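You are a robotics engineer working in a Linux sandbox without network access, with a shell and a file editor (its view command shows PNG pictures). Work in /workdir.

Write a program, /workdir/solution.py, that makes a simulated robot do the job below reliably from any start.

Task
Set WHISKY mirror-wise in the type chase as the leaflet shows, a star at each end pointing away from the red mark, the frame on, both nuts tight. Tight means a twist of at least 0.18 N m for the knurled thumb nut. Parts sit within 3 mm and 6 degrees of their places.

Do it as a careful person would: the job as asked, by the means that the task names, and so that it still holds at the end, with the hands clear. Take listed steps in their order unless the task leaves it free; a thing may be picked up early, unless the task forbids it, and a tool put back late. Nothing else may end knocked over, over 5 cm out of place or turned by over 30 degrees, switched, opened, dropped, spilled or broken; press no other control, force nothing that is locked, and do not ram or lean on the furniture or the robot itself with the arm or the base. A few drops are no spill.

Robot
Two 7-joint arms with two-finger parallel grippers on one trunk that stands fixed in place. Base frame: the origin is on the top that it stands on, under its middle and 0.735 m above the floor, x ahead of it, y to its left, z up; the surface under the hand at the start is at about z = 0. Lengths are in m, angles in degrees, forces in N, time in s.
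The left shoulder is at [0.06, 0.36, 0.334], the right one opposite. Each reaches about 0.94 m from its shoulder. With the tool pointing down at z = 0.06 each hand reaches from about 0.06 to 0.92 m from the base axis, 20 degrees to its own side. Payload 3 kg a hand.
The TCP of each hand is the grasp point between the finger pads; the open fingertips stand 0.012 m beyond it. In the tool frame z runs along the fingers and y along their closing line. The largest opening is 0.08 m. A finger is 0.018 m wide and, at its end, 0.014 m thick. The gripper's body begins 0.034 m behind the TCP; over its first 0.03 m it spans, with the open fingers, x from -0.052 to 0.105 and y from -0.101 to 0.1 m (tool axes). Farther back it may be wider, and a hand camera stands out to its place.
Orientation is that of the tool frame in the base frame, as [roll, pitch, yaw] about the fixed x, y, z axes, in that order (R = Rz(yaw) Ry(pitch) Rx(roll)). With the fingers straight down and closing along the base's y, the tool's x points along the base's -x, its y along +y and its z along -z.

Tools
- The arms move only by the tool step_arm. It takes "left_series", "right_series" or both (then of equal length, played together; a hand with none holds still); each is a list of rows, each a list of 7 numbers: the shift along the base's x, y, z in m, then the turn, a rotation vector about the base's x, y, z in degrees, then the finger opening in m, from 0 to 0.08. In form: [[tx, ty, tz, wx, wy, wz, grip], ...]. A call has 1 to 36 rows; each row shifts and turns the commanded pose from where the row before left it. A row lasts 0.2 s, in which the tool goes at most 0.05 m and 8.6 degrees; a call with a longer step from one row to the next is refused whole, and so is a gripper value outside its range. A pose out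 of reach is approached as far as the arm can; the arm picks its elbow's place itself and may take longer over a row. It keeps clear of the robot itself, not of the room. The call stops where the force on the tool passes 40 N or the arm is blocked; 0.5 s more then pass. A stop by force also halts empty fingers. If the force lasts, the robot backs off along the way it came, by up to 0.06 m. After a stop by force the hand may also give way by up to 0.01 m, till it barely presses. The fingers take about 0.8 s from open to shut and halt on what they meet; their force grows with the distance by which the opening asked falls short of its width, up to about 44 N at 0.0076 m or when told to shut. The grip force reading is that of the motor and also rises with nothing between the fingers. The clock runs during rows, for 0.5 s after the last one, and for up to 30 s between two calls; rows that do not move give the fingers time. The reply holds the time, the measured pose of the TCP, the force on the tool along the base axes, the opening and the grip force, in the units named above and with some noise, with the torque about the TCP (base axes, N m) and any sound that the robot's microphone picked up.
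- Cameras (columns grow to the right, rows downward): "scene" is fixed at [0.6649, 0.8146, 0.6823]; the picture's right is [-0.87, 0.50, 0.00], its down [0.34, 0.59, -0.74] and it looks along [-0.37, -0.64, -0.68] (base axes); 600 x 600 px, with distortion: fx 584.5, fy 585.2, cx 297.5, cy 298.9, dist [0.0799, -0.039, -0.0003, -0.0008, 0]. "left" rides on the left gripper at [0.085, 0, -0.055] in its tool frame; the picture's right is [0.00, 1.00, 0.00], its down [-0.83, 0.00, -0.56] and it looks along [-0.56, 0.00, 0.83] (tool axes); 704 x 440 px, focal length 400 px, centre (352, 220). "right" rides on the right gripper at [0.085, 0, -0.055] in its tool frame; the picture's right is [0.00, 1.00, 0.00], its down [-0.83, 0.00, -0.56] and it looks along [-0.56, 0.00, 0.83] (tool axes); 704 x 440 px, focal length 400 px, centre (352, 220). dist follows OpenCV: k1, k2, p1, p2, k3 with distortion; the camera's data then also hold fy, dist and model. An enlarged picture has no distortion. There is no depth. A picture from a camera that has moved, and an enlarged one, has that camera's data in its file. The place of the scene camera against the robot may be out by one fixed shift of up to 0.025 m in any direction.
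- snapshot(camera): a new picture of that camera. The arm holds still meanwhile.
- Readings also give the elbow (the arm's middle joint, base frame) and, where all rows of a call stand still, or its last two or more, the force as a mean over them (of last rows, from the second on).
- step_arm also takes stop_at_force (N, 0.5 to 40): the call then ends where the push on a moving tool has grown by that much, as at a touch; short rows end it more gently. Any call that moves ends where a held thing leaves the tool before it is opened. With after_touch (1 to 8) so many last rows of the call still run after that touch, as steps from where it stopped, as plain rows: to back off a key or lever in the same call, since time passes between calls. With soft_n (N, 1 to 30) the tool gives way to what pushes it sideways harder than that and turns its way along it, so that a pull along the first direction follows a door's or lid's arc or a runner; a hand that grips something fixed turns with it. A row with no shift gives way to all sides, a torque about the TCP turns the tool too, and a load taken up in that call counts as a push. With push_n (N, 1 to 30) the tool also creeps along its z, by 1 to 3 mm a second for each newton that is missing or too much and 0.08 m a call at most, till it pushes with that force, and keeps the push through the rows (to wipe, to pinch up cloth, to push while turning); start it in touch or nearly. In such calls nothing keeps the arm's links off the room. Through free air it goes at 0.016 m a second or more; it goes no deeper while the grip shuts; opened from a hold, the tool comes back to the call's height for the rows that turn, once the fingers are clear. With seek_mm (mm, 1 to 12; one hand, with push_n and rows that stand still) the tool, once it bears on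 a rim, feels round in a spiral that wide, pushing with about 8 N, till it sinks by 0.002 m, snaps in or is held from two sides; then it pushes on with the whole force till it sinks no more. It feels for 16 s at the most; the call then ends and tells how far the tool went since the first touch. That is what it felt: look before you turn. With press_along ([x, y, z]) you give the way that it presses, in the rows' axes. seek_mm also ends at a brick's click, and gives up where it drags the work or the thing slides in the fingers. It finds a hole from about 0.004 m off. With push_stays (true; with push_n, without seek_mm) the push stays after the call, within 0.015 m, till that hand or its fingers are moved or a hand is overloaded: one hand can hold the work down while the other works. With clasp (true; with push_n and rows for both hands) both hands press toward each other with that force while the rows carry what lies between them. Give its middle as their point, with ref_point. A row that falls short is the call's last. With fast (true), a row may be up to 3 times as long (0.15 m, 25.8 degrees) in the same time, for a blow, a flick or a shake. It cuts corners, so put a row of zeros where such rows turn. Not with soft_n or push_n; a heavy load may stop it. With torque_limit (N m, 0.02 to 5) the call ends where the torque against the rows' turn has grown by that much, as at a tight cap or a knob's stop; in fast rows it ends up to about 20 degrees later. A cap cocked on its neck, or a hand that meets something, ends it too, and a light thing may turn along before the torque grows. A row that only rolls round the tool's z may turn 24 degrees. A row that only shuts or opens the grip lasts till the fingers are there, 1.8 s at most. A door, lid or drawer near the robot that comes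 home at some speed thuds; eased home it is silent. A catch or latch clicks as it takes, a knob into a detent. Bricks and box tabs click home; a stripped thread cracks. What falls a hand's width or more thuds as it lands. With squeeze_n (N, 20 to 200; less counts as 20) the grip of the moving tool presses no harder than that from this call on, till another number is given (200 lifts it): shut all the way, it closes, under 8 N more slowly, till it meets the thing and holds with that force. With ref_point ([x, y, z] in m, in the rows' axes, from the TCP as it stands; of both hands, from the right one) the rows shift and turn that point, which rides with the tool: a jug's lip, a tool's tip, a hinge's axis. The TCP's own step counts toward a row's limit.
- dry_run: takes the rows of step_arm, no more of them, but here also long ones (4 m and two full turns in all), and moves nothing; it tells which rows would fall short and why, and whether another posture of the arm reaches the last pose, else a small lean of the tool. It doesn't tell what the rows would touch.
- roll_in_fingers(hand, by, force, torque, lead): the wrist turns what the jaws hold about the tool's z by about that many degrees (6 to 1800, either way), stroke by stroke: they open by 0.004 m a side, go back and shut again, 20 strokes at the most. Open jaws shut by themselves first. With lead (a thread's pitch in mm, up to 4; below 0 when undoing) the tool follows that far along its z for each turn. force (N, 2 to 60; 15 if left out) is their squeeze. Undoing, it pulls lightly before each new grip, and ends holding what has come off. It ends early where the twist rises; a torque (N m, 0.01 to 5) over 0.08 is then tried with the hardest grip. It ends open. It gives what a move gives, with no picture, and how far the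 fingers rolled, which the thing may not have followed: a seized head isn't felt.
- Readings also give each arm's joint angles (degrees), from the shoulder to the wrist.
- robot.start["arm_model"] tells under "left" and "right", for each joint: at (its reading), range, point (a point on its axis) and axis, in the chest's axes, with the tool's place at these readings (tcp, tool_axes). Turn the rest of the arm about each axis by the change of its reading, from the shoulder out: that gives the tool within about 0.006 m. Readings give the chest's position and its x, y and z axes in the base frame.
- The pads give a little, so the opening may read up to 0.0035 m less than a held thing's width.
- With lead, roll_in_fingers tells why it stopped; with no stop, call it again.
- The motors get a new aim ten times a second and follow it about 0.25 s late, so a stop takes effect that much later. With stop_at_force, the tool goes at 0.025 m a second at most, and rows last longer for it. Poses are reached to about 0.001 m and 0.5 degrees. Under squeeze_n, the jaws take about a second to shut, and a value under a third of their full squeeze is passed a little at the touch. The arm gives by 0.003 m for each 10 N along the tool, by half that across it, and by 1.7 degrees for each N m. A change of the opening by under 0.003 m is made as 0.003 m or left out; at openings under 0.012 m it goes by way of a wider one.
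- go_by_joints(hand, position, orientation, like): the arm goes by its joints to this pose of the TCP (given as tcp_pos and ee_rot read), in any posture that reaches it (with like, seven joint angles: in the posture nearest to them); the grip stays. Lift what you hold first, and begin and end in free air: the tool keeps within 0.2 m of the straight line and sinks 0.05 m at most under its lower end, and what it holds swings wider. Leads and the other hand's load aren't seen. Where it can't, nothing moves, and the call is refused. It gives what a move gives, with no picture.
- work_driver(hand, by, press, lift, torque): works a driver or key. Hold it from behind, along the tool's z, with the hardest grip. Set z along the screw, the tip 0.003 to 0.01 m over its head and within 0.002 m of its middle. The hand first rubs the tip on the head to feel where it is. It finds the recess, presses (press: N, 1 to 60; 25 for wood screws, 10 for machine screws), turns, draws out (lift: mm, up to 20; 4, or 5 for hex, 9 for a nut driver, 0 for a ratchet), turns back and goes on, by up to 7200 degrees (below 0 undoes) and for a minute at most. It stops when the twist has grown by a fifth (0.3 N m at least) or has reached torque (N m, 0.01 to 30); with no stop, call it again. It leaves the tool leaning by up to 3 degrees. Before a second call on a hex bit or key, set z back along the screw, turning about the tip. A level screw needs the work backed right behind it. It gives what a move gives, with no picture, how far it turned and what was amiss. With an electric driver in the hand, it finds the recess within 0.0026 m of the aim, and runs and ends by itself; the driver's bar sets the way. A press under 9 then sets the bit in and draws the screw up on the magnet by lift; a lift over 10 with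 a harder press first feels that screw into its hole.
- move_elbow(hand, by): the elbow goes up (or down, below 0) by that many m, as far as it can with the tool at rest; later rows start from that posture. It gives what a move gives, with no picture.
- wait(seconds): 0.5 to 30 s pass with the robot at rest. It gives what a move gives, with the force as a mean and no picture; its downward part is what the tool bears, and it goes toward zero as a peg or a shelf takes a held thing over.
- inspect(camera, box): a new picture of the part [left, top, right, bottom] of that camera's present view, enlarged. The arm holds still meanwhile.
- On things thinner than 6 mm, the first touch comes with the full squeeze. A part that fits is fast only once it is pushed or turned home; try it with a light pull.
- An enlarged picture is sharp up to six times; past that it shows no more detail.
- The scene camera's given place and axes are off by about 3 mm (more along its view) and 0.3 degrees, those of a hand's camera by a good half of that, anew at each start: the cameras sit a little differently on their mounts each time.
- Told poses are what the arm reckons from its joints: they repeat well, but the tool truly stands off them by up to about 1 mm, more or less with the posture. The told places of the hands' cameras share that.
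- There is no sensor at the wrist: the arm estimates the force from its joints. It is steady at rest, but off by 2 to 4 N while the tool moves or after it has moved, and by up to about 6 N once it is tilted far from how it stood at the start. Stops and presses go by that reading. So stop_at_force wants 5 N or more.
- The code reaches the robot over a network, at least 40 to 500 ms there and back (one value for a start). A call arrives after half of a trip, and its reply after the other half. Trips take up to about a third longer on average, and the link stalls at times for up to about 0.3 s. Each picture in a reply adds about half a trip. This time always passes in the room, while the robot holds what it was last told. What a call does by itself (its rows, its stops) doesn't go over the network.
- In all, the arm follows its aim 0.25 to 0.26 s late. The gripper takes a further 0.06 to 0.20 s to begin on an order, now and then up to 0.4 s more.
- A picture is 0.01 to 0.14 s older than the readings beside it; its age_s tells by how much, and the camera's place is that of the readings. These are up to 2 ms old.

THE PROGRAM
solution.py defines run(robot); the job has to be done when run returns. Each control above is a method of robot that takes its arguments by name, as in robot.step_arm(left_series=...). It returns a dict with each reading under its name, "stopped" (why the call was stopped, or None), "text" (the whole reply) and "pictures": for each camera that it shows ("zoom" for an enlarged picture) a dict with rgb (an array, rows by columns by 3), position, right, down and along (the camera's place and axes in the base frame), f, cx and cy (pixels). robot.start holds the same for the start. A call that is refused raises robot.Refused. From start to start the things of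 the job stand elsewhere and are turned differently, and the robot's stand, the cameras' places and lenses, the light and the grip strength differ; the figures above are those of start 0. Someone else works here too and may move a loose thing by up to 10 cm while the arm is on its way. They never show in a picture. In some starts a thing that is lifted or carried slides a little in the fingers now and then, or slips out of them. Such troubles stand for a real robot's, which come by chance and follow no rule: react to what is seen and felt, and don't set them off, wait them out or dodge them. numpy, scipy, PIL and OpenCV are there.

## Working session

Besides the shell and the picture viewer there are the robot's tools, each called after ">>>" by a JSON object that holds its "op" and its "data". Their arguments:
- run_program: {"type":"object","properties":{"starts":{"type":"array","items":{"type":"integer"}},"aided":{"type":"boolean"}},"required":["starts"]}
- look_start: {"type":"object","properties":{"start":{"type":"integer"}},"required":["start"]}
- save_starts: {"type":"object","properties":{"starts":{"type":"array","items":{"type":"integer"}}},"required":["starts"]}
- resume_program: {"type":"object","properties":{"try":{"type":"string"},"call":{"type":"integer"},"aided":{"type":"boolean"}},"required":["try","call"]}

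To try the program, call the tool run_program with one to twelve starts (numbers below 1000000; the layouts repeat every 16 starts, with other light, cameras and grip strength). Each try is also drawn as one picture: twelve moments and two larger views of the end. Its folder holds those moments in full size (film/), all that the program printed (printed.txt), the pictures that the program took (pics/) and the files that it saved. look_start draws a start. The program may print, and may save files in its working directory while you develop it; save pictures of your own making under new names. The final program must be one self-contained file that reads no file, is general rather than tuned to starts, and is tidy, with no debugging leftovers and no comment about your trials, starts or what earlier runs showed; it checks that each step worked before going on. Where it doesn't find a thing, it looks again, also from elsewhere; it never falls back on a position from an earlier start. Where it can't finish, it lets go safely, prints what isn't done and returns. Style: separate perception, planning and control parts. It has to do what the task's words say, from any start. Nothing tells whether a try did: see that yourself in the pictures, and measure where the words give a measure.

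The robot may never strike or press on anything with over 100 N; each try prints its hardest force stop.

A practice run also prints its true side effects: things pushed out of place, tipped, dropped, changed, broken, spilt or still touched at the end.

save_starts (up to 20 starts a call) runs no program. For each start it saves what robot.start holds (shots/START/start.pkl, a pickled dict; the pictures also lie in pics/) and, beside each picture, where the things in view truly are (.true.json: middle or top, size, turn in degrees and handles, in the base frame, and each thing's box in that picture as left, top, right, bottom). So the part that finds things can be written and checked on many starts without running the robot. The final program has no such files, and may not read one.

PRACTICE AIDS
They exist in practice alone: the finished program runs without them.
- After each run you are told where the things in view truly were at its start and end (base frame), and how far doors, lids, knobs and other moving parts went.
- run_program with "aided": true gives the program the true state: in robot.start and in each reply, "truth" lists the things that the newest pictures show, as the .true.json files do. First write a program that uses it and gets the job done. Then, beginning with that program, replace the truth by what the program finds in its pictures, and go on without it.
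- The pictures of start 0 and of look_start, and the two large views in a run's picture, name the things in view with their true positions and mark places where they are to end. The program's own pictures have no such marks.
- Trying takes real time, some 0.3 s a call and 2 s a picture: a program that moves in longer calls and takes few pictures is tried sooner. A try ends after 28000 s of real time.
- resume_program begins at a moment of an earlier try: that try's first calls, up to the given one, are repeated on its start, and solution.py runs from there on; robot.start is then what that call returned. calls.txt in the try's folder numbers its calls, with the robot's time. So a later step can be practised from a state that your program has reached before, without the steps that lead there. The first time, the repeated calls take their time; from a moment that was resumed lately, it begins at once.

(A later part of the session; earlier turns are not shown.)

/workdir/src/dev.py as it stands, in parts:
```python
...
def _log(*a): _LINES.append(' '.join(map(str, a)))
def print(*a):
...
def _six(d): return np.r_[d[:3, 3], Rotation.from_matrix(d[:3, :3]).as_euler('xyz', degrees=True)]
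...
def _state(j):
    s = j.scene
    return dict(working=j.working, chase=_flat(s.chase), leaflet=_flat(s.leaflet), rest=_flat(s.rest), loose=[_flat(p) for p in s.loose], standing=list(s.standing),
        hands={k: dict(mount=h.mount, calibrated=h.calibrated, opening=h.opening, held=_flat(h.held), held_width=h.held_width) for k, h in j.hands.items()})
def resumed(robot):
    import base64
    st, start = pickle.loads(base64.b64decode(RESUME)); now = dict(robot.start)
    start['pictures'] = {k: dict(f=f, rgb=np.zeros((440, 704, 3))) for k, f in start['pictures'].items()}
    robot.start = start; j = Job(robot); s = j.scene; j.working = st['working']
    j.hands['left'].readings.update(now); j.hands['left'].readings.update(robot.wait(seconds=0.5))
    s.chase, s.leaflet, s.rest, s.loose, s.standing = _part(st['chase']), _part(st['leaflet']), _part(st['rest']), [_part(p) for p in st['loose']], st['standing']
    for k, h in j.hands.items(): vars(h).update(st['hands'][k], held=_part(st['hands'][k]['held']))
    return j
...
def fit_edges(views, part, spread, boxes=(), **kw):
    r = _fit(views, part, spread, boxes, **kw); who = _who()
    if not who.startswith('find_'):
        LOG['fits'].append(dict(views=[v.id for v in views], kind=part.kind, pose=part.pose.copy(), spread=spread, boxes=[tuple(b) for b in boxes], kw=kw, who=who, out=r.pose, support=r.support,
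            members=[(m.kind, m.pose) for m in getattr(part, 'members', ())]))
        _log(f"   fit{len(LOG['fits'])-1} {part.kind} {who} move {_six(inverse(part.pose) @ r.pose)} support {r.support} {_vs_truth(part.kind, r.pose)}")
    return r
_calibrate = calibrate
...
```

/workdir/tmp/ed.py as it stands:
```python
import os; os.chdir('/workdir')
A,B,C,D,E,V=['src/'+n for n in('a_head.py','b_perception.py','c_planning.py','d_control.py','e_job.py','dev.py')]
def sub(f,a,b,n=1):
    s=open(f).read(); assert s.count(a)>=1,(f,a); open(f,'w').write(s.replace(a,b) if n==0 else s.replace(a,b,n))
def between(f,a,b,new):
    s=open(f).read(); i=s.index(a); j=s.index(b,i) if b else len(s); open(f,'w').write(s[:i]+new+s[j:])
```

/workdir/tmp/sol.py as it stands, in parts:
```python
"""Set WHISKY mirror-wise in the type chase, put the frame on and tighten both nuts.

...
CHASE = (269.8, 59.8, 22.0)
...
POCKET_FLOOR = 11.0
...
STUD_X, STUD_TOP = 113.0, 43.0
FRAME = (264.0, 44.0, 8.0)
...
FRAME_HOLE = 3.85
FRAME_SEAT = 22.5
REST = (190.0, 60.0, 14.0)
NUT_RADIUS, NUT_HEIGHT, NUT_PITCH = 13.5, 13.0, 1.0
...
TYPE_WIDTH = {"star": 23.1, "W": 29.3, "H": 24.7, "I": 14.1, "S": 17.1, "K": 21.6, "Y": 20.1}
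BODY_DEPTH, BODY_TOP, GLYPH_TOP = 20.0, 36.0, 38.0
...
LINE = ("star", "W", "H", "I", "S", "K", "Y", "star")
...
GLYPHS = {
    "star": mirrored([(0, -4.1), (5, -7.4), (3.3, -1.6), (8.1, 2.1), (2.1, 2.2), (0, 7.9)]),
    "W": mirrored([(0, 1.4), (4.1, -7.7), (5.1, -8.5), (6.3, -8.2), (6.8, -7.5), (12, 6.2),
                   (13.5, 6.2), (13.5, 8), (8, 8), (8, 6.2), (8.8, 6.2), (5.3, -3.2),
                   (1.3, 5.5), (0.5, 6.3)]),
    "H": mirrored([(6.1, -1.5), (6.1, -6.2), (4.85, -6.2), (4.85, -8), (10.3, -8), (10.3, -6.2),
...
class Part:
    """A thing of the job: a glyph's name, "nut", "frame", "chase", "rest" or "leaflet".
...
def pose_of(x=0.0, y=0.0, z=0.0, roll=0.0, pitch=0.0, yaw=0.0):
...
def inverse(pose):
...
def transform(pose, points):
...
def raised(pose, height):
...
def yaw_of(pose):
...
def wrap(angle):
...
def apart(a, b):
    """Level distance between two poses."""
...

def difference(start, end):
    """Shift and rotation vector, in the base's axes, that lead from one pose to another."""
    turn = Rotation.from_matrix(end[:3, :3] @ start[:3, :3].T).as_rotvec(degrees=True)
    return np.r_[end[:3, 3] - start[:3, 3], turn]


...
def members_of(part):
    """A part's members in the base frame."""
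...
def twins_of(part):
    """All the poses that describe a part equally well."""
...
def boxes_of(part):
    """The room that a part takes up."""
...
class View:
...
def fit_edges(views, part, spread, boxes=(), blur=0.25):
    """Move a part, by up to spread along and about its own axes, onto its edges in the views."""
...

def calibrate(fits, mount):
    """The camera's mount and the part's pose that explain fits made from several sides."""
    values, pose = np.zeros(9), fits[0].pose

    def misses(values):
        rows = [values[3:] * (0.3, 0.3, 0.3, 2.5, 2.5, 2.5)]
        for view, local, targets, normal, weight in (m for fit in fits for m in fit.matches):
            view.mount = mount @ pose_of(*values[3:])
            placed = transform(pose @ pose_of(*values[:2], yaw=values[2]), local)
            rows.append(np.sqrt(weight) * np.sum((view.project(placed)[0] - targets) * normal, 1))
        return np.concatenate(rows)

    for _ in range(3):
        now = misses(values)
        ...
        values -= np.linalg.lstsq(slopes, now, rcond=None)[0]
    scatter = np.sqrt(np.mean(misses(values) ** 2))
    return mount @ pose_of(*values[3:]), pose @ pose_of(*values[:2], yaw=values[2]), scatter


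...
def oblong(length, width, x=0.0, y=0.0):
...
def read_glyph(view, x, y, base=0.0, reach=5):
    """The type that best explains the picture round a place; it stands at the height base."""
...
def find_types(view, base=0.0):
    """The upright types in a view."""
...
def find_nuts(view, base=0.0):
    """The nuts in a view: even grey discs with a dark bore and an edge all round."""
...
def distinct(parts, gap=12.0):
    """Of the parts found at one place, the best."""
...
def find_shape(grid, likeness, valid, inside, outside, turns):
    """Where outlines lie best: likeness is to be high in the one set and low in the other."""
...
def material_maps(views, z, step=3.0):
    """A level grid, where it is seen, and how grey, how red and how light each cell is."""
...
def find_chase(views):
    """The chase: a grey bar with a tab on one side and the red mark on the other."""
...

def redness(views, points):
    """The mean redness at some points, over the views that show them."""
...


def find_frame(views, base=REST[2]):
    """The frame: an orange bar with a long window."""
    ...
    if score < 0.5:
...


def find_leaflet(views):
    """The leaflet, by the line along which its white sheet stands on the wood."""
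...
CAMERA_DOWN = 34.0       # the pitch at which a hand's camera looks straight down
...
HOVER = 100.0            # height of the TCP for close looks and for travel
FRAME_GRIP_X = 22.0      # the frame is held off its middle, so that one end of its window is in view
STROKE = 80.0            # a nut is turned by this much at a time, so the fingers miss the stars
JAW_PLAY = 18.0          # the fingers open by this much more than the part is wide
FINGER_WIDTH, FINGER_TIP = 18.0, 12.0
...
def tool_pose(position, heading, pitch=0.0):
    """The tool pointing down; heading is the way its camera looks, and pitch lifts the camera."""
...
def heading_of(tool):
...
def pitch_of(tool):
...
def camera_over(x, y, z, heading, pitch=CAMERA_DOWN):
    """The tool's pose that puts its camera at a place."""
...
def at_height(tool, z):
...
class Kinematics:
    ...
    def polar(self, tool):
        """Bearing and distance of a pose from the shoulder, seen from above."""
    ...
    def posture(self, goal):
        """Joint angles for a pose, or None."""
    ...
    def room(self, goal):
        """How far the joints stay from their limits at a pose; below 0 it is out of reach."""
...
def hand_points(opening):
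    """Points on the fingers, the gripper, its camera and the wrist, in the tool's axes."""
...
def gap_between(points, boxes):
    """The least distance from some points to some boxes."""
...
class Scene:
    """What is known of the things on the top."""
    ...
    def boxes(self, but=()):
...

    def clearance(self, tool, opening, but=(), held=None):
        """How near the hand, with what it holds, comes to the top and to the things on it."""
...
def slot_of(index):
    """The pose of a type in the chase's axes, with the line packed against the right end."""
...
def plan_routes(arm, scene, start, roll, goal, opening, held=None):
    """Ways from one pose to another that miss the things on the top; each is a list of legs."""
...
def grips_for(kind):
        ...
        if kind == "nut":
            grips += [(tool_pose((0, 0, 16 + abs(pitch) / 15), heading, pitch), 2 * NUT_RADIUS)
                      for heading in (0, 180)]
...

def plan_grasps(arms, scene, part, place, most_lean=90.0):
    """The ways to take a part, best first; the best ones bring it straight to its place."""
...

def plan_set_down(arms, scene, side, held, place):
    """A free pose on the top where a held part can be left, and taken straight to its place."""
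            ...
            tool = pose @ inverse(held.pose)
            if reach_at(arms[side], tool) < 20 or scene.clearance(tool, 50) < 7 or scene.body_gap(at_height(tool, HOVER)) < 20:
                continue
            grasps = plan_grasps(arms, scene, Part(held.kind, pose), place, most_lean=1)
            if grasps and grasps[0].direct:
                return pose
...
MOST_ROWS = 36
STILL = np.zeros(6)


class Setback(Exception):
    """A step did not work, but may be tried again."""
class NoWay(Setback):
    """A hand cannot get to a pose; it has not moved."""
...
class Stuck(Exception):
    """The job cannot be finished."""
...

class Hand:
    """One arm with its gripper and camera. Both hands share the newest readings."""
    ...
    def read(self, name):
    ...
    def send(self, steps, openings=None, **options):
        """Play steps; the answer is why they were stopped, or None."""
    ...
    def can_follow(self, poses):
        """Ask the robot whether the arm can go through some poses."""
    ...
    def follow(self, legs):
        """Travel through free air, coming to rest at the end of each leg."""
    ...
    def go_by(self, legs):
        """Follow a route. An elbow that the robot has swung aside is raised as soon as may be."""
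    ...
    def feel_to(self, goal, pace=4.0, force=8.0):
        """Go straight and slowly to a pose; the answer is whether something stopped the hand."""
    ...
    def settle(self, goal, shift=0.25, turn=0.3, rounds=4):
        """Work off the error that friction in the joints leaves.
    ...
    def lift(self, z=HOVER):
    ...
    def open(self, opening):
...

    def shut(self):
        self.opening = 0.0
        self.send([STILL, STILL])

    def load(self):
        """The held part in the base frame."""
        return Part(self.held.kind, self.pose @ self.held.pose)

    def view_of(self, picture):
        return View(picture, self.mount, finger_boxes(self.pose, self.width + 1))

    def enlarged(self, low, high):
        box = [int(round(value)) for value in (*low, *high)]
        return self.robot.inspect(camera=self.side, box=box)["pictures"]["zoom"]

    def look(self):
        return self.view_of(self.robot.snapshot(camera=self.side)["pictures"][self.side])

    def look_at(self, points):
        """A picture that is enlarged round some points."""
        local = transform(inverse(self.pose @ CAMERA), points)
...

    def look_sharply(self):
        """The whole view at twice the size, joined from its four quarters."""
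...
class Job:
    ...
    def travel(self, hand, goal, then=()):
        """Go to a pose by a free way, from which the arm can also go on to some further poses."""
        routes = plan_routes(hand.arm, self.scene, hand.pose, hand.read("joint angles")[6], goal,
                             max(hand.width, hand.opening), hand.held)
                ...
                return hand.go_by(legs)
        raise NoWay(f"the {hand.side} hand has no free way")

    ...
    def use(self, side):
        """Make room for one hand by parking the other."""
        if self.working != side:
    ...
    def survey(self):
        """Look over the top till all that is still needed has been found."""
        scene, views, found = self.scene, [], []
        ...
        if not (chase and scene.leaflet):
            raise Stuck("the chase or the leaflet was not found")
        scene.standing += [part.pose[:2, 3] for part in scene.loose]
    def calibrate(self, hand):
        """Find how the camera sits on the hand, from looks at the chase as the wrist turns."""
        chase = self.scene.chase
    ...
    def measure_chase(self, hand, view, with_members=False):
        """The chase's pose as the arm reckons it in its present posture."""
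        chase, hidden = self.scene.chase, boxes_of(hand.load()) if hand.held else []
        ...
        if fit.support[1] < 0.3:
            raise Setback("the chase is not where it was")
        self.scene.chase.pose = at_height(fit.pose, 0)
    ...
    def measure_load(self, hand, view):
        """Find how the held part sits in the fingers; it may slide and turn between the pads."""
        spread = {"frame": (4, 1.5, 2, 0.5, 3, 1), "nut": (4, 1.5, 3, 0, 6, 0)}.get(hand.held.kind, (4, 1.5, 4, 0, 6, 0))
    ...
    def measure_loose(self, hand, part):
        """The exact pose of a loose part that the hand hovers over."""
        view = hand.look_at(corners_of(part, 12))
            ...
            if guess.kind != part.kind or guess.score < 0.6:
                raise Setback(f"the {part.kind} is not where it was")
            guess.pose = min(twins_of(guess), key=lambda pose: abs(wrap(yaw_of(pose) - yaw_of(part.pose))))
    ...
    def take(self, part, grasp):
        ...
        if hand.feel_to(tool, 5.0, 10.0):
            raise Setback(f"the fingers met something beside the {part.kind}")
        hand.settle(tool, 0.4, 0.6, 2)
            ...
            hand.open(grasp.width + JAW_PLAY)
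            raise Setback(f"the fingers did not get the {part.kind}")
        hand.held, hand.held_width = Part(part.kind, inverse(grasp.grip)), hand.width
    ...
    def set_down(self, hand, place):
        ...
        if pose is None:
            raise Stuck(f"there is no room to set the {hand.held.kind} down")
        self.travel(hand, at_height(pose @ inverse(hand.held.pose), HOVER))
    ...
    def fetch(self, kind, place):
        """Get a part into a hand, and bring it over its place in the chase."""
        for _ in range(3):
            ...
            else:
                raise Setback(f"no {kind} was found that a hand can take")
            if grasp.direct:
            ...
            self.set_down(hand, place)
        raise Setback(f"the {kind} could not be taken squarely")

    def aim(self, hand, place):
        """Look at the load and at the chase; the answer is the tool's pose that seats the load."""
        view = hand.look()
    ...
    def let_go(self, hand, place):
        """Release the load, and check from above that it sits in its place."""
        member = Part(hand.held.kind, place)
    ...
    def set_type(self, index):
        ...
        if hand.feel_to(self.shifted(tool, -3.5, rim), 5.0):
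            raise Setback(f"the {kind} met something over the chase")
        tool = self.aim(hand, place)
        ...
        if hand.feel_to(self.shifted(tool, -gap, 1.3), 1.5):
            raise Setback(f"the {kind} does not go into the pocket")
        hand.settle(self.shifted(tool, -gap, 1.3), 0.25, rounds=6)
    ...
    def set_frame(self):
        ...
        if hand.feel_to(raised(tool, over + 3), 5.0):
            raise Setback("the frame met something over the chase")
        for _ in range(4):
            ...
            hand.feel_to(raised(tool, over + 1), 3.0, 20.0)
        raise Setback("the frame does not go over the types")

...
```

```bash
cd /workdir && grep -E 'RES|PRINT|Error' runs/026_start1/log.txt | cut -c1-220
```

```text
RES free 5 0.1 h-100.0 True 0.14
RES free 5 0.15 h-175.4 False -0.04
RES free 5 0.2 h-175.2 False -0.11
RES free 5 0.25 h-174.9 False -0.14
RES free 5 0.3 h-175.2 False -0.06
RES free 16 0.1 h-102.5 True 0.07
RES free 16 0.15 h-175.2 False -0.04
RES free 16 0.2 h-174.7 False -0.02
RES free 16 0.25 h-172.3 True -0.09
RES free 16 0.3 h-175.1 False -0.01
RES grip 16 0.3 h-114.6 True -0.22 {'chase': -135.0, 'nut': 21.0}
RES grip 16 0.4 h-116.3 True -0.3 {'chase': -135.0, 'nut': 20.0}
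RES grip 16 0.5 h-113.6 True -0.36 {'chase': -135.0, 'nut': 20.0}
RES grip 16 0.6 h-126.4 True 0.04 {'chase': -135.0, 'nut': 17.0}
RES grip 16 0.7 h-175.0 False -0.22 {'chase': -135.0, 'nut': 16.0}
RES grip 16 0.8 h-174.5 False -0.09 {'chase': -135.0, 'nut': 15.0}
RES grip 16 1.0 h-174.7 False -0.03 {'chase': -135.0, 'nut': 14.0}
RES grip 5 0.3 h-95.4 True 0.13 {'chase': -135.0, 'nut': 14.0}
RES grip 5 0.4 h-175.0 False -0.1 {'chase': -135.0, 'nut': 13.0}
RES grip 5 0.5 h-174.8 False -0.11 {'chase': -135.0, 'nut': 13.0}
RES grip 5 0.6 h-174.9 False -0.07 {'chase': -135.0, 'nut': 13.0}
RES grip 5 0.7 h-174.7 False 0.03 {'chase': -135.0, 'nut': 12.0}
RES grip 5 0.8 h-175.0 False -0.1 {'chase': -135.0, 'nut': 12.0}
RES grip 5 1.0 h-175.1 False -0.13 {'chase': -135.0, 'nut': 12.0}
RES push 0 50.1 [0.4, 1.8, 3.9] None
RES push 1 50.0 [-1.6, 1.2, 11.6] None
RES push 2 50.0 [-2.0, 1.9, 12.9] None
RES push 3 49.9 [-2.4, 3.0, 18.2] None
RES push 4 49.9 [-3.7, 3.0, 22.8] None
RES push 5 49.3 [-3.5, 3.0, 23.6] None
RES push 6 49.3 [-4.3, 3.5, 25.9] None
RES push 7 49.3 [-5.3, 3.0, 30.0] None
RES push 8 49.2 [-5.9, 3.1, 34.0] None
RES push 9 49.3 [0.4, 2.5, -0.4] stopped in row 2 (left hand): the force on the tool passed its limit at 41 N (the readings are from after the stop); the commanded pose is now the measured one
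```

```bash
cd /workdir; grep -H 'real time' runs/0{15,16}_start*/log.txt runs/02*/log.txt 2>/dev/null | tail -12; ls -l --time-style=full-iso runs/015*/log.pkl runs/016*/log.pkl | awk '{print $7,$9}'
```

```text
runs/016_start27/log.txt:real time 13 cpu 1
runs/016_start28/log.txt:real time 14 cpu 1
runs/016_start29/log.txt:real time 18 cpu 1
runs/016_start30/log.txt:real time 14 cpu 1
runs/016_start31/log.txt:real time 17 cpu 1
runs/020_start1/log.txt:real time 39 cpu 1
runs/021_start1/log.txt:real time 125 cpu 1
runs/022_start1/log.txt:real time 130 cpu 1
runs/023_start1/log.txt:real time 189 cpu 1
runs/024_start1/log.txt:real time 311 cpu 1
runs/025_start1/log.txt:real time 494 cpu 3
runs/026_start1/log.txt:real time 188 cpu 1
05:49:18.895296975 runs/015_start16/log.pkl
05:48:58.569914777 runs/015_start17/log.pkl
05:48:59.843890331 runs/015_start18/log.pkl
05:49:18.891261315 runs/015_start19/log.pkl
05:48:56.220780107 runs/015_start20/log.pkl
05:49:16.656573277 runs/015_start21/log.pkl
05:48:54.989144690 runs/015_start22/log.pkl
05:49:18.067331924 runs/015_start23/log.pkl
05:50:06.370909575 runs/016_start24/log.pkl
05:50:27.761675830 runs/016_start25/log.pkl
05:50:07.474956980 runs/016_start26/log.pkl
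05:50:23.228575711 runs/016_start27/log.pkl
05:50:03.782007740 runs/016_start28/log.pkl
05:50:30.403755533 runs/016_start29/log.pkl
05:50:26.523294894 runs/016_start30/log.pkl
05:50:06.896794504 runs/016_start31/log.pkl
```

```bash
cd /workdir && PYTHONPATH=tmp python3 - <<'EOF'
from ed import *
sub(A,"FRAME_SEAT = 22.5\n","FRAME_SEAT, NUT_SEAT = 22.5, 30.5\n")
between(D,"    def shut(self):","    def load(self):",'''    def shut(self):
        self.opening = 0.0
        self.send([STILL, STILL], squeeze_n=FULL_SQUEEZE)

    def seek(self):
        """Feel round in a small spiral till the load sinks into place."""
        self.send([STILL] * 3, push_n=6.0, seek_mm=3.0)

    def twist(self, angle, pace, torque, sink=0.0):
        """Turn clockwise about the vertical; the answer is whether the twist stopped the hand."""
        return bool(self.send(roll_steps(-angle, pace, sink) + [STILL], torque_limit=torque))

    def regrip(self, heading, opening, squeeze, rise=0.0):
        """Open the fingers, turn the wrist back to a heading, and shut them again."""
        steps = roll_steps(wrap(heading - heading_of(self.pose)), 8.0 if rise else 21.0, -rise)
        self.opening = 0.0
        self.send([STILL, *steps, STILL, STILL], [opening] * (len(steps) + 2) + [0.0],
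                  squeeze_n=squeeze)

''')
sub(D,"class Hand:",'''def roll_steps(angle, pace, sink):
    count = max(1, int(np.ceil(abs(angle) / pace)))
    return [np.array([0, 0, -sink, 0, 0, angle]) / count] * count


class Hand:''')
sub(D,"STILL = np.zeros(6)\n","STILL = np.zeros(6)\nLIGHT_SQUEEZE, FULL_SQUEEZE = 25.0, 200.0\n")
between(D,"    def look_at(self, points):","    def look_sharply",'')
between(B,"def find_frame(views, base=REST[2]):","def find_leaflet",'''def find_frame(views):
    """The frame: an orange bar with a long window, on its rest or on the top."""
    grid, valid, _, red, _ = material_maps(views, REST[2] + FRAME[2])
    length, width = FRAME[:2]
    inside = [oblong(length - 4, 7, y=side * 16.5) for side in (-1, 1)]
    inside += [oblong(36, width - 4, x=side * 111) for side in (-1, 1)]
    outside = [oblong(length, 8, y=side * (width / 2 + 9)) for side in (-1, 1)]
    outside += 3 * [oblong(8, width, x=side * (length / 2 + 9)) for side in (-1, 1)]
    pose, score = find_shape(grid, red, valid, inside, outside, range(0, 180, 3))
    if score < 0.5:
        return None
    fits = [fit_edges(views, Part("frame", raised(pose, base)), (8, 8, 0, 0, 0, 2.5), blur=0.6)
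            for base in (REST[2], 0.0)]
    return Part("frame", max(fits, key=lambda fit: fit.support[:2].sum()).pose, score)


''')
sub(C,"scene.clearance(tool, 50) < 7 or","scene.clearance(raised(tool, 5), 50, held=held) < 7 or")
sub(C,"def plan_grasps(",'''def finger_overhang(kind, grip):
    """How far the fingers stand out from a type on the side where its neighbour will be."""
    reach = FINGER_WIDTH / 2 + FINGER_TIP * abs(grip[0, 2])
    return grip[0, 3] + reach - TYPE_WIDTH[kind] / 2


def is_well_held(kind, grip):
    """Whether a part can be fitted as it sits in the fingers."""
    if kind in GLYPHS:
        return abs(pitch_of(grip)) < 25 and finger_overhang(kind, grip) < 0 and 26 < grip[2, 3] < 43
    if kind == "nut":
        return abs(pitch_of(grip)) < 12 and abs(grip[0, 3]) < 6 and 10 < grip[2, 3] < 22
    return abs(pitch_of(grip)) < 15 and grip[2, 3] > 11


def plan_grasps(''')
EOF
cat > src/e_job.py <<'EOF'
# ======================================================================================
# The job
# ======================================================================================

# Where a hand waits: its bearing and distance from the shoulder, and its height.
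PARKING = {"left": (50.0, 420.0, 450.0), "right": (25.0, 330.0, 480.0)}

# Places for a hand's camera, high over the top: the hand, x, y, heading and pitch. The first
# four are always visited, the others while something is missing.
SURVEY = [("left", 380, 270, -45, 0), ("left", 260, 150, -45, CAMERA_DOWN),
          ("left", 380, 270, -45, CAMERA_DOWN), ("left", 500, 390, -45, CAMERA_DOWN),
          ("left", 370, 540, 20, CAMERA_DOWN), ("right", 250, -60, 55, CAMERA_DOWN),
          ("right", 290, 200, 70, CAMERA_DOWN), ("left", 580, 500, 15, CAMERA_DOWN),
          ("left", 200, 640, 60, CAMERA_DOWN)]
TRIES = 6
NUT_OPENING = 2 * NUT_RADIUS + 7
TIGHT_TWIST = 0.5    # N m as the arm reads it, which may be 0.25 N m more than the true twist


def all_boxes(parts):
    return [box for part in parts for box in boxes_of(part)]


class Job:
    def __init__(self, robot):
        readings = dict(robot.start)
        self.hands = {side: Hand(robot, side, readings) for side in ("left", "right")}
        self.arms = {side: hand.arm for side, hand in self.hands.items()}
        self.scene = Scene([arm.shoulder for arm in self.arms.values()])
        self.hand = self.hands["right"]    # the hand at work

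    # ---- Getting about

    def travel(self, goal, then=()):
        """Go to a pose by a free way, from which the arm can also go on to some further poses."""
        hand = self.hand
        routes = plan_routes(hand.arm, self.scene, hand.pose, hand.read("joint angles")[6], goal,
                             max(hand.width, hand.opening), hand.held)
        for legs in islice(routes, 4):
            if hand.can_follow([pose for leg in legs for pose in leg[1:]] + list(then)):
                return hand.go_by(legs)
        raise NoWay(f"the {hand.side} hand has no free way")

    def park(self):
        bearing, radius, height = PARKING[self.hand.side]
        spot = pose_of(*self.hand.arm.shoulder[:2], height, yaw=bearing) @ pose_of(x=radius)
        self.travel(tool_pose(spot[:3, 3], bearing))

    def use(self, side):
        """Make room for one hand by parking the other."""
        if self.hand.side != side:
            self.park()
            self.hand = self.hands[side]
        return self.hand

    # ---- Looking

    def survey(self):
        """Look over the top till all that is still needed has been found."""
        scene, views, found = self.scene, [], []
        members = scene.chase.members if scene.chase else ()
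        wanted = Counter(LINE + ("frame", "nut", "nut")) - Counter(part.kind for part in members)
        chase = frame = None
        for side, x, y, heading, pitch in SURVEY:
            with suppress(NoWay):
                hand = self.use(side)
                hand.opening = 80.0
                self.travel(camera_over(x, y, 450, heading, pitch))
                views.append(hand.look_sharply() if pitch else hand.look())
                found += find_types(views[-1]) + find_nuts(views[-1]) if pitch else []
            if len(views) < 4:
                continue
            scene.leaflet = scene.leaflet or find_leaflet(views)
            chase = chase or (members and confirm(views, scene.chase)) or find_chase(views)
            frame = frame or (find_frame(views) if wanted["frame"] else None)
            if chase:
                scene.chase = replace(chase, members=members)
            if frame:
                scene.rest = scene.rest or Part("rest", at_height(frame.pose, 0))
            scene.loose = [frame] if frame else []
            scene.loose += distinct(scene.strangers(found))
            if chase and scene.leaflet and not wanted - Counter(part.kind for part in scene.loose):
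                break
        if not (chase and scene.leaflet):
            raise Setback("the chase or the leaflet was not found")
        scene.standing += [part.pose[:2, 3] for part in scene.loose]

    def calibrate(self):
        """Find how the camera sits on the hand, from looks at the chase as the wrist turns."""
        hand, chase, fits = self.hand, self.scene.chase, []
        for tool in plan_looks(hand.arm, chase.pose):
            self.travel(tool)
            fits.append(fit_edges([hand.look()], Part("chase", chase.pose), (9, 9, 3, 0.5, 0.5, 1.5),
                                  all_boxes(members_of(chase))))
            if fits[-1].support[1] < 0.3:
                raise Setback("the chase is not where it was")
        hand.mount, chase.pose = calibrate(fits, chase.pose, hand.mount)
        hand.calibrated = True

    def measure_chase(self, view, with_members=False):
        """The chase's pose as the arm reckons it in its present posture."""
        chase, hidden = self.scene.chase, boxes_of(self.hand.load()) if self.hand.held else []
        if not with_members:
            chase, hidden = Part("chase", chase.pose), hidden + all_boxes(members_of(chase))
        fit = fit_edges([view], chase, (4, 4, 1.5, 0, 0, 1.5), hidden)
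        if fit.support[1] < 0.3:
            raise Setback("the chase is not where it was")
        self.scene.chase.pose = at_height(fit.pose, 0)
        return fit.pose

    def measure_load(self, view):
        """Find how the held part sits in the fingers; it may slide and turn between the pads."""
        hand, held = self.hand, self.hand.held
        spread = np.array((4, 1.5, 2, 0.5, 3, 1) if held.kind == "frame" else (4, 1.5, 4, 0, 6, 0))
        if abs(held.pose[1, 1]) < 0.7:
            spread = spread[[1, 0, 2, 4, 3, 5]]
        for scale in (1.0, 2.5):
            fit = fit_edges([view], hand.load(), scale * spread)
            if min(fit.support[:2]) > 0.3:
                held.pose = inverse(hand.pose) @ fit.pose
                return
        raise Setback(f"the {held.kind} has moved in the fingers")

    def measure_loose(self, view, part):
        """The exact pose of a loose part that the hand hovers over."""
        guess = part
        if part.kind in GLYPHS:
            guess = read_glyph(view, *part.pose[:2, 3], reach=12)
            if guess.kind != part.kind or guess.score < 0.6:
                raise Setback(f"the {part.kind} is not where it was")
            guess.pose = min(twins_of(guess), key=lambda pose: turn_between(pose, part.pose))
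        spread = {"nut": (12, 12, 0, 0, 0, 0), "frame": (9, 9, 0, 0, 0, 2)}
        fit = fit_edges([view], guess, spread.get(part.kind, (2, 2, 0, 0, 0, 6)))
        if min(fit.support[:2]) < (0.5 if part.kind == "nut" else 0.25):
            raise Setback(f"the {part.kind} is not where it was")
        return fit.pose

    def measure_member(self, view, chase, member, spread=(3, 2, 0, 0, 0, 3)):
        """Correct a part's pose in the chase; the answer is whether it was seen there."""
        others = [other for other in self.scene.chase.members if other is not member]
        hidden = all_boxes([Part("chase", chase), *members_of(Part("chase", chase, members=others))])
        fit = fit_edges([view], Part(member.kind, chase @ member.pose), spread, hidden)
        if fit.support[1] > 0.3:
            member.pose = inverse(chase) @ fit.pose
        return fit.support[1] > 0.3

    def check_way_down(self, view, tool, opening):
        """Make sure that nothing has been put where the hand is about to go."""
        strangers = self.scene.strangers(find_types(view) + find_nuts(view))
        if gap_between(transform(tool, hand_points(round(opening))), all_boxes(strangers)) < 2:
            raise Setback("something has been moved into the hand's way")

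    # ---- Taking parts

    def take(self, part, grasp):
        hand = self.use(grasp.side)
        if not hand.calibrated:
            self.calibrate()
        hand.opening = grasp.width + JAW_PLAY
        tool = grasp.pose @ grasp.grip
        self.travel(at_height(tool, HOVER), then=[tool])
        view = hand.look()
        part.pose = self.measure_loose(view, Part(part.kind, grasp.pose))
        tool = part.pose @ grasp.grip
        self.check_way_down(view, tool, hand.opening)
        hand.follow([[hand.pose, at_height(tool, 70)]])
        if hand.feel_to(tool, 5.0, 10.0):
            raise Setback(f"the fingers met something beside the {part.kind}")
        hand.settle(tool, 0.4, 0.6, 2)
        hand.shut()
        if not -3.0 < hand.width - grasp.width < 1.5:
            hand.open(grasp.width + JAW_PLAY)
            raise Setback(f"the fingers did not get the {part.kind}")
        hand.held, hand.held_width = Part(part.kind, inverse(grasp.grip)), hand.width
        self.scene.loose.remove(part)
        hand.lift()

    def set_down(self, place=None):
        """Leave the load on a free spot, from which it can be taken straight to its place."""
        hand = self.hand
        hand.lift()
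        pose = plan_set_down(self.arms, self.scene, hand.side, hand.held, place)
        if pose is None:
            raise Stuck(f"there is no room to set the {hand.held.kind} down")
        self.travel(at_height(pose @ inverse(hand.held.pose), HOVER))
        with suppress(Setback):
            self.measure_load(hand.look())
        tool, kind = pose @ inverse(hand.held.pose), hand.held.kind
        hand.follow([[hand.pose, at_height(tool, HOVER)]])
        hand.feel_to(raised(tool, 12), 5.0)
        hand.feel_to(raised(tool, -0.5), 2.0)
        pose = hand.load().pose
        hand.open(hand.width + 16)
        self.scene.loose.append(Part(kind, pose_of(*pose[:2, 3], yaw=yaw_of(pose))))
        hand.lift()

    def take_any(self, kind, place):
        """Take a part of some kind; the answer is whether it can go to its place as it is held."""
        for part, grasp in plan_pick(self.arms, self.scene, kind, place):
            with suppress(NoWay):
                self.take(part, grasp)
                return grasp.direct
        raise Setback(f"no {kind} was found that a hand can take")

    def fetch(self, kind, place):
        """Get a part into a hand, and bring it over its place in the chase."""
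        for _ in range(4):
            if self.take_any(kind, place):
                self.travel(at_height(self.scene.chase.pose @ place @ inverse(self.hand.held.pose), HOVER))
                return self.hand
            self.set_down(place)
        raise Setback(f"the {kind} could not be taken squarely")

    def aim(self, place):
        """Look at the load and at the chase; the answer is the tool's pose that seats the load."""
        view, held = self.hand.look(), self.hand.held
        self.measure_load(view)
        if not is_well_held(held.kind, inverse(held.pose)):
            raise Setback(f"the {held.kind} has slid in the fingers")
        chase = self.measure_chase(view, with_members=held.kind == "frame")
        return chase @ place @ inverse(held.pose)

    def shifted(self, tool, x=0.0, y=0.0, z=0.0):
        """A pose moved along the chase's axes."""
        return pose_of(*self.scene.chase.pose[:3, :3] @ (x, y, z)) @ tool

    def let_go(self, place):
        """Release the load, and check from above that it sits in its place."""
        hand, member = self.hand, Part(self.hand.held.kind, place)
        hand.open(hand.width + 14)
        hand.lift()
        view = hand.look()
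        self.scene.chase.members += (member,)
        if not self.measure_member(view, self.measure_chase(view), member):
            self.scene.chase.members = self.scene.chase.members[:-1]
            raise Setback(f"the {member.kind} does not sit in its place")

    # ---- The steps

    def set_type(self, index):
        """Lower a type beside its neighbour, and slide it up against it."""
        kind, place, last = LINE[index], slot_of(index), index == len(LINE) - 1
        hand, rim = self.fetch(kind, place), CHASE[2] - POCKET_FLOOR + 2.5
        if hand.feel_to(self.shifted(self.aim(place), x=-3.5, z=rim), 5.0):
            raise Setback(f"the {kind} met something over the chase")
        for more, aside in ((0, 0), (0, 0), (-0.4, 0.4), (0.4, -0.4), (-0.4, -0.4), (0.4, 0.4)):
            gap, tool = (0.6 if last else 1.5) + more, self.aim(place)
            hand.feel_to(self.shifted(tool, -gap, aside, rim), 1.0)
            hand.settle(self.shifted(tool, -gap, aside, rim), 0.4)
            if not hand.feel_to(self.shifted(tool, -gap, aside, 1.3), 1.5):
                hand.settle(self.shifted(tool, x=-gap, z=1.3), 0.25, rounds=6)
                hand.feel_to(self.shifted(tool, x=-gap if last else 0.7, z=0.2), 0.6)
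                return self.let_go(place)
            hand.lift(tool[2, 3] + rim + 1)
            hand.feel_to(self.shifted(tool, x=0.5, z=rim), 0.6)
        raise Setback(f"the {kind} does not go into the pocket")

    def check_line(self):
        """Measure the types, which the frame has to pass."""
        hand, chase = self.hand, self.scene.chase
        hand.opening = 80.0
        views = [tool_pose(chase.pose[:3, 3], yaw_of(chase.pose) + turn) for turn in (0, 180)]
        self.travel(at_height(max(views, key=hand.arm.room) @ pose_of(x=FRAME_GRIP_X), HOVER + 10))
        view = hand.look()
        pose = self.measure_chase(view)
        for member in chase.members:
            self.measure_member(view, pose, member)

    def set_frame(self):
        self.check_line()
        place, over = pose_of(0.3, 0, FRAME_SEAT), POCKET_FLOOR + GLYPH_TOP - FRAME_SEAT
        hand = self.fetch("frame", place)
        if hand.feel_to(raised(self.aim(place), over + 3), 5.0):
            raise Setback("the frame met something over the chase")
        for along in (0, 0, -0.5, 0.5, -1, 1):
            tool = self.shifted(self.aim(place), x=along)
            hand.settle(raised(tool, over), 0.2, 0.15, 8)
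            hand.feel_to(raised(tool, -1), 1.5)
            if hand.pose[2, 3] < tool[2, 3] + 1.5:
                return self.let_go(place)
            hand.feel_to(raised(tool, over + 1), 3.0, 20.0)
        raise Setback("the frame does not go over the types")

    def put_on_nut(self, side):
        """Lower a nut over a stud till it bears on the thread, and give it a first turn."""
        place, over = pose_of(side * STUD_X, 0, NUT_SEAT), STUD_TOP - NUT_SEAT
        hand = self.fetch("nut", place)
        if hand.feel_to(raised(self.aim(place), over + 16), 5.0):
            raise Setback("the nut met something over the chase")
        for _ in range(3):
            tool = self.aim(place)
            hand.feel_to(raised(tool, over + 1.5), 4.0)
            hand.settle(raised(tool, over + 1.5), 0.3, 1.0, 3)
            hand.feel_to(raised(tool, 3), 1.0, 6.0)
            if hand.pose[2, 3] > tool[2, 3] + over - 4.5:
                hand.seek()
            self.measure_load(hand.look())
            nut = Part("nut", inverse(self.scene.chase.pose) @ hand.load().pose)
            if apart(nut.pose, place) < 3 and nut.pose[2, 3] < STUD_TOP - 4:
                hand.twist(STROKE / 2, 8.0, TIGHT_TWIST, sink=0.5)
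                hand.open(NUT_OPENING + 2)
                self.scene.chase.members += (Part("nut", at_height(place, nut.pose[2, 3])),)
                return
            hand.lift(tool[2, 3] + over + 16)
        raise Setback("the nut does not go over the stud")

    def nut_on(self, side):
        return next(part for part in self.scene.chase.members
                    if part.kind == "nut" and part.pose[0, 3] * side > 0)

    def face_nut(self, nut):
        """Set the open fingers round a nut on its stud; the answer is its height over its seat."""
        hand = self.hand
        hand.open(NUT_OPENING)
        heading = min((yaw_of(self.scene.chase.pose) + turn for turn in (0, 180)),
                      key=lambda heading: abs(wrap(heading - heading_of(hand.pose))))

        def grip():
            return tool_pose((self.scene.chase.pose @ nut.pose)[:3, 3] + (0, 0, NUT_GRIP), heading)

        hand.follow([[hand.pose, tool_pose(hand.pose[:3, 3], heading)]])
        view = hand.look()
        if not self.measure_member(view, self.measure_chase(view), nut, (0.5, 0.5, 3, 1, 1, 0)):
            raise Setback("the nut is not on its stud")
        nut.pose = pose_of(np.sign(nut.pose[0, 3]) * STUD_X, 0, nut.pose[2, 3])
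        hand.feel_to(grip(), 1.0)
        return nut.pose[2, 3] - NUT_SEAT

    def tighten_nut(self, side):
        """Run a nut down in strokes with a light grip, then tighten it with the hardest."""
        hand, nut = self.hand, self.nut_on(side)
        height, sink, idle = self.face_nut(nut), 1.0, 0
        start = heading_of(hand.pose) + STROKE / 2
        while height > 0.4 and idle < 3:
            count = int(np.clip(round(height / NUT_PITCH * 360 / STROKE), 1, 5))
            for stroke in range(count):
                hand.regrip(start, NUT_OPENING, LIGHT_SQUEEZE, rise=sink * (stroke > 0))
                if hand.twist(STROKE, 8.0 if sink else 16.0, TIGHT_TWIST, sink):
                    break
            before, height = height, self.face_nut(nut)
            idle = idle + 1 if before - height < 0.08 * count else 0
            sink = 1.0 * (idle > 0)
        if height > 1.0:
            raise Stuck("a nut does not run down its stud")
        stops = 0
        for _ in range(8):
            hand.regrip(start, NUT_OPENING, FULL_SQUEEZE)
            stops += hand.twist(STROKE, 5.0, TIGHT_TWIST)
            if stops == 2:
                break
        height = self.face_nut(nut)
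        hand.lift()
        if height > 1.0 or not stops:
            raise Stuck("a nut does not come tight")

    # ---- The whole

    def recover(self):
        """After a setback: free the hand, and see anew where everything is."""
        if self.hand.held:
            self.set_down()
        self.hand.lift()
        self.survey()

    def attempt(self, step, *arguments):
        for number in range(TRIES):
            try:
                if number:
                    self.recover()
                return step(*arguments)
            except Setback as setback:
                print(f"Setback: {setback}.")
        raise Stuck("too many setbacks")

    def leave(self):
        """Let go of any load where it can stand, and take the hand away."""
        with suppress(Setback, Stuck):
            if self.hand.held:
                self.set_down()
        with suppress(Setback):
            self.hand.lift()
            self.park()

    def do(self):
        steps = [("finding the parts", self.survey)]
        steps += [(f"type {index + 1} ({kind})", self.set_type, index) for index, kind in enumerate(LINE)]
        steps += [("the frame", self.set_frame)]
        for name, side in (("right", 1), ("left", -1)):
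            steps += [(f"putting on the {name} nut", self.put_on_nut, side),
                      (f"tightening the {name} nut", self.tighten_nut, side)]
        try:
            while steps:
                self.attempt(*steps[0][1:])
                steps.pop(0)
            print("Done: the line is set, the frame is on and both nuts are tight.")
        except Stuck as reason:
            print(f"Stopped: {reason}. Not done: {', '.join(step[0] for step in steps)}.")
        self.leave()


def run(robot):
    Job(robot).do()
EOF
PYTHONPATH=tmp python3 - <<'EOF'
from ed import *
sub(A,"def difference(start, end):",'''def turn_between(a, b):
    return abs(wrap(yaw_of(a) - yaw_of(b)))


def difference(start, end):''')
sub(B,"def calibrate(fits, mount):","def calibrate(fits, pose, mount):")
sub(B,"    values, pose = np.zeros(9), fits[0].pose\n","    values = np.zeros(9)\n")
sub(B,"    scatter = np.sqrt(np.mean(misses(values) ** 2))\n","")
sub(B,", pose @ pose_of(*values[:2], yaw=values[2]), scatter",", pose @ pose_of(*values[:2], yaw=values[2])")
sub(B,"def redness(views, points):",'''def confirm(views, part):
    """A part at its corrected pose if it is still about where it was, or None."""
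    fit = fit_edges(views, part, (6, 6, 0, 0, 0, 2.5), blur=0.6)
    return replace(part, pose=fit.pose) if min(fit.support[:2]) > 0.3 else None


def redness(views, points):''')
sub(C,"JAW_PLAY =","NUT_GRIP = 15.8          # height of the TCP over the underside of a nut\nJAW_PLAY =")
sub(C,"(0, 0, 16 + abs(pitch) / 15)","(0, 0, NUT_GRIP + abs(pitch) / 15)")
sub(C,"    def clearance(self",'''    def strangers(self, parts):
        """Those of some parts that stand where nothing was known to be."""
        return [part for part in parts if gap_between(part.pose[None, :3, 3], self.boxes()) > 8]

    def clearance(self''')
sub(C,"def plan_set_down(",'''def plan_pick(arms, scene, kind, place):
    """The parts of a kind, each with the ways to take it, best first."""
    parts = sorted((part for part in scene.loose if part.kind == kind), key=lambda part: -part.score)
    parts = sorted(parts[:2 if kind in ("star", "nut") else 1],
                   key=lambda part: apart(part.pose, scene.chase.pose @ place))
    plans = [[(part, grasp) for grasp in plan_grasps(arms, scene, part, place)] for part in parts]
    return chain(*sorted(filter(None, plans), key=lambda plan: not plan[0][1].direct))


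def plan_looks(arm, chase):
    """Three poses over one spot of the chase, with the wrist turned differently."""
    bearing, turns = arm.polar(chase)[0], (-70, 0, 70)
    spot = max((transform(chase, (x, 0, HOVER)) for x in (0, 40, 80)),
               key=lambda spot: min(30, arm.room(tool_pose(spot, bearing))))
    looks = [[tool_pose(spot, yaw_of(chase) + across + turn) for turn in turns] for across in (90, -90)]
    return max(looks, key=lambda tools: min(map(arm.roll_room, tools)))


def plan_set_down(''')
sub(C,"            grasps = plan_grasps(arms, scene, Part(held.kind, pose), place, most_lean=1)\n            if grasps and grasps[0].direct:",
"            if place is None:\n                return pose\n            grasps = plan_grasps(arms, scene, Part(held.kind, pose), place, most_lean=1)\n            if grasps and grasps[0].direct:")
sub(V,"working=j.working","working=j.hand.side"); sub(V,"j.working = st['working']","j.hand = j.hands[st['working']]")
sub(V,"def calibrate(fits, mount):\n    r = _calibrate(fits, mount); _log('   mount', _six(r[0]), 'scatter', round(r[2], 3)); return r","def calibrate(*a):\n    r = _calibrate(*a); _log('   mount', _six(r[0])); return r")
sub(V,"if not who.startswith('find_'):","if not who.startswith('find_') or 'find_frame' in who:")
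EOF
python3 build.py dev && python3 -m pyflakes tmp/sol.py 2>&1 | head; python3 -c "import sys; sys.path.insert(0,'tmp'); import sol"
```

```text
built 1747 lines
python3.13: No module named pyflakes
```

>>> {"op": "run_program", "data": {"starts": [2,3,4,5], "aided": true}}

```text
start 2: the program ran to its end; ended at 1065 s after 593 calls; force stops 0; side effects: none; picture: runs/027_start2/film.png
truly, at the start (base frame, m): steel type chase middle [0.395, 0.224, 0.022], turned -135.0 degrees; brass star type middle [0.333, 0.262, 0.019], turned -145.0 degrees; brass letter y type middle [0.192, 0.146, 0.019], turned 129.0 degrees; brass letter k type middle [0.405, 0.38, 0.019], turned -121.0 degrees; brass letter s type middle [0.271, 0.205, 0.019], turned -42.0 degrees; brass letter i type middle [0.34, 0.356, 0.019], turned 105.0 degrees; brass letter h type middle [0.187, 0.287, 0.019], turned -78.0 degrees; brass letter w type middle [0.269, 0.288, 0.019], turned -41.0 degrees; brass star type middle [0.521, 0.442, 0.019], turned -47.0 degrees; orange clamp frame middle [0.505, 0.155, 0.018], turned -128.0 degrees; knurled thumb nut middle [0.318, 0.007, 0.007], turned 13.0 degrees; knurled thumb nut middle [0.35, 0.043, 0.007], turned 134.0 degrees; strap stamp leaflet middle [0.634, 0.035, 0.133], turned -132.0 degrees; frame rest middle [0.505, 0.155, 0.007], turned -128.0 degrees; small carton of rivets middle [0.472, -0.249, 0.025], turned -131.0 degrees
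truly, at the end (base frame, m): steel type chase middle [0.394, 0.225, 0.022], turned -135.0 degrees; brass star type middle [0.44, 0.285, 0.029], turned -135.0 degrees; brass letter y type middle [0.423, 0.269, 0.029], turned -135.0 degrees; brass letter k type middle [0.409, 0.254, 0.029], turned -135.0 degrees; brass letter s type middle [0.395, 0.241, 0.029], turned 45.0 degrees; brass letter i type middle [0.384, 0.23, 0.029], turned -135.0 degrees; brass letter h type middle [0.371, 0.216, 0.029], turned -135.0 degrees; brass letter w type middle [0.352, 0.197, 0.029], turned -135.0 degrees; brass star type middle [0.334, 0.179, 0.029], turned -135.0 degrees; orange clamp frame middle [0.387, 0.232, 0.026], turned 45.0 degrees; knurled thumb nut middle [0.466, 0.312, 0.037], turned 27.0 degrees; knurled thumb nut middle [0.307, 0.152, 0.037], turned -48.0 degrees
Setback: the nut is not where it was.
Done: the line is set, the frame is on and both nuts are tight.

start 3: the program ran to its end; ended at 1307 s after 664 calls; force stops 0; side effects: none; picture: runs/027_start3/film.png
truly, at the start (base frame, m): steel type chase middle [0.423, 0.307, 0.022], turned -130.0 degrees; brass star type middle [0.321, 0.325, 0.019], turned 4.0 degrees; brass letter y type middle [0.228, 0.418, 0.019], turned -82.0 degrees; brass letter k type middle [0.585, 0.524, 0.019], turned 146.0 degrees; brass letter s type middle [0.395, 0.402, 0.019], turned 66.0 degrees; brass letter i type middle [0.457, 0.476, 0.019], turned -123.0 degrees; brass letter h type middle [0.328, 0.078, 0.019], turned -61.0 degrees; brass letter w type middle [0.398, 0.483, 0.019], turned 51.0 degrees; brass star type middle [0.526, 0.556, 0.019], turned 90.0 degrees; orange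 clamp frame middle [0.602, 0.298, 0.018], turned -118.0 degrees; knurled thumb nut middle [0.477, 0.168, 0.007], turned 47.0 degrees; knurled thumb nut middle [0.385, 0.044, 0.007], turned -171.0 degrees; strap stamp leaflet middle [0.705, 0.103, 0.133], turned -137.0 degrees; small carton of rivets middle [0.543, -0.178, 0.025], turned -131.0 degrees; frame rest middle [0.602, 0.298, 0.007], turned -118.0 degrees; small carton of burrs middle [0.488, -0.234, 0.033], turned -136.0 degrees
truly, at the end (base frame, m): steel type chase middle [0.428, 0.306, 0.022], turned -130.0 degrees; brass star type middle [0.372, 0.256, 0.029], turned -131.0 degrees; brass letter y type middle [0.454, 0.354, 0.029], turned -130.0 degrees; brass letter k type middle [0.441, 0.338, 0.029], turned -130.0 degrees; brass letter s type middle [0.429, 0.323, 0.029], turned 50.0 degrees; brass letter i type middle [0.419, 0.312, 0.029], turned 49.0 degrees; brass letter h type middle [0.406, 0.297, 0.029], turned -131.0 degrees; brass letter w type middle [0.389, 0.276, 0.029], turned -131.0 degrees; brass star type middle [0.468, 0.371, 0.029], turned -130.0 degrees; orange clamp frame middle [0.421, 0.313, 0.026], turned 50.0 degrees; knurled thumb nut middle [0.347, 0.227, 0.037], turned 139.0 degrees; knurled thumb nut middle [0.493, 0.4, 0.037], turned 179.0 degrees
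Setback: the star slipped out of the fingers.
Setback: the star has slid in the fingers.
Setback: the star slipped out of the fingers.
Done: the line is set, the frame is on and both nuts are tight.

start 4: the program ran to its end; ended at 615 s after 481 calls; force stops 0; side effects: none; picture: runs/027_start4/film.png
truly, at the start (base frame, m): steel type chase middle [0.423, 0.261, 0.022], turned -138.0 degrees; brass star type middle [0.269, 0.26, 0.019], turned 14.0 degrees; brass letter y type middle [0.189, 0.287, 0.019], turned 105.0 degrees; brass letter k type middle [0.445, 0.406, 0.019], turned 171.0 degrees; brass letter s type middle [0.253, 0.407, 0.019], turned 65.0 degrees; brass letter i type middle [0.229, 0.363, 0.019], turned -24.0 degrees; brass letter h type middle [0.118, 0.206, 0.019], turned -152.0 degrees; brass letter w type middle [0.37, 0.435, 0.019], turned 45.0 degrees; brass star type middle [0.327, 0.529, 0.019], turned -173.0 degrees; orange clamp frame middle [0.497, 0.177, 0.018], turned -139.0 degrees; knurled thumb nut middle [0.356, 0.071, 0.007], turned 9.0 degrees; knurled thumb nut middle [0.226, 0.169, 0.007], turned 22.0 degrees; strap stamp leaflet middle [0.602, 0.008, 0.133], turned -137.0 degrees; frame rest middle [0.497, 0.177, 0.007], turned -139.0 degrees
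truly, at the end (base frame, m): steel type chase middle [0.423, 0.261, 0.022], turned -138.0 degrees; brass star type middle [0.36, 0.218, 0.03], turned -138.0 degrees; brass letter y type middle [0.307, 0.245, 0.012], turned -6.0 degrees; brass letter k type middle [0.439, 0.29, 0.03], turned -138.0 degrees; brass letter s type middle [0.425, 0.277, 0.03], turned -138.0 degrees; brass letter i type middle [0.413, 0.266, 0.03], turned 42.0 degrees; brass letter h type middle [0.399, 0.253, 0.03], turned 42.0 degrees; brass letter w type middle [0.379, 0.236, 0.03], turned -138.0 degrees; brass star type middle [0.327, 0.529, 0.019], turned -173.0 degrees; orange clamp frame middle [0.497, 0.177, 0.018], turned -139.0 degrees; knurled thumb nut middle [0.356, 0.071, 0.007], turned 9.0 degrees; knurled thumb nut middle [0.226, 0.169, 0.007], turned 22.0 degrees
Setback: the Y slipped out of the fingers.
Setback: no Y was found that a hand can take.
Setback: no Y was found that a hand can take.
Setback: no Y was found that a hand can take.
Setback: no Y was found that a hand can take.
Setback: no Y was found that a hand can take.
Stopped: too many setbacks. Not done: type 7 (Y), type 8 (star), the frame, putting on the right nut, tightening the right nut, putting on the left nut, tightening the left nut.

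start 5: the program ran to its end; ended at 1263 s after 750 calls; force stops 0; side effects: none; picture: runs/027_start5/film.png
truly, at the start (base frame, m): steel type chase middle [0.394, 0.23, 0.022], turned -129.0 degrees; brass star type middle [0.21, 0.196, 0.019], turned -165.0 degrees; brass letter y type middle [0.231, 0.1, 0.019], turned 129.0 degrees; brass letter k type middle [0.278, 0.506, 0.019], turned 114.0 degrees; brass letter s type middle [0.312, 0.3, 0.019], turned -69.0 degrees; brass letter i type middle [0.475, 0.397, 0.019], turned -139.0 degrees; brass letter h type middle [0.108, 0.216, 0.019], turned 81.0 degrees; brass letter w type middle [0.356, 0.329, 0.019], turned 87.0 degrees; brass star type middle [0.273, 0.405, 0.019], turned 30.0 degrees; orange clamp frame middle [0.559, 0.231, 0.018], turned -130.0 degrees; knurled thumb nut middle [0.375, 0.081, 0.007], turned 133.0 degrees; knurled thumb nut middle [0.356, 0.026, 0.007], turned -39.0 degrees; strap stamp leaflet middle [0.631, 0.032, 0.133], turned -130.0 degrees; frame rest middle [0.559, 0.231, 0.007], turned -130.0 degrees; small carton of rivets middle [0.472, -0.249, 0.025], turned -131.0 degrees
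truly, at the end (base frame, m): steel type chase middle [0.393, 0.231, 0.022], turned -129.0 degrees; brass star type middle [0.337, 0.18, 0.029], turned -129.0 degrees; brass letter y type middle [0.418, 0.278, 0.029], turned -129.0 degrees; brass letter k type middle [0.405, 0.262, 0.029], turned -129.0 degrees; brass letter s type middle [0.393, 0.247, 0.029], turned 51.0 degrees; brass letter i type middle [0.383, 0.235, 0.029], turned 51.0 degrees; brass letter h type middle [0.371, 0.22, 0.029], turned 51.0 degrees; brass letter w type middle [0.354, 0.199, 0.029], turned -129.0 degrees; brass star type middle [0.431, 0.295, 0.029], turned -129.0 degrees; orange clamp frame middle [0.385, 0.238, 0.026], turned 50.0 degrees; knurled thumb nut middle [0.313, 0.15, 0.037], turned -65.0 degrees; knurled thumb nut middle [0.456, 0.325, 0.037], turned -49.0 degrees
Setback: the Y has slid in the fingers.
Setback: no star was found that a hand can take.
Setback: no star was found that a hand can take.
Setback: no star was found that a hand can take.
Setback: no star was found that a hand can take.
Done: the line is set, the frame is on and both nuts are tight.
```

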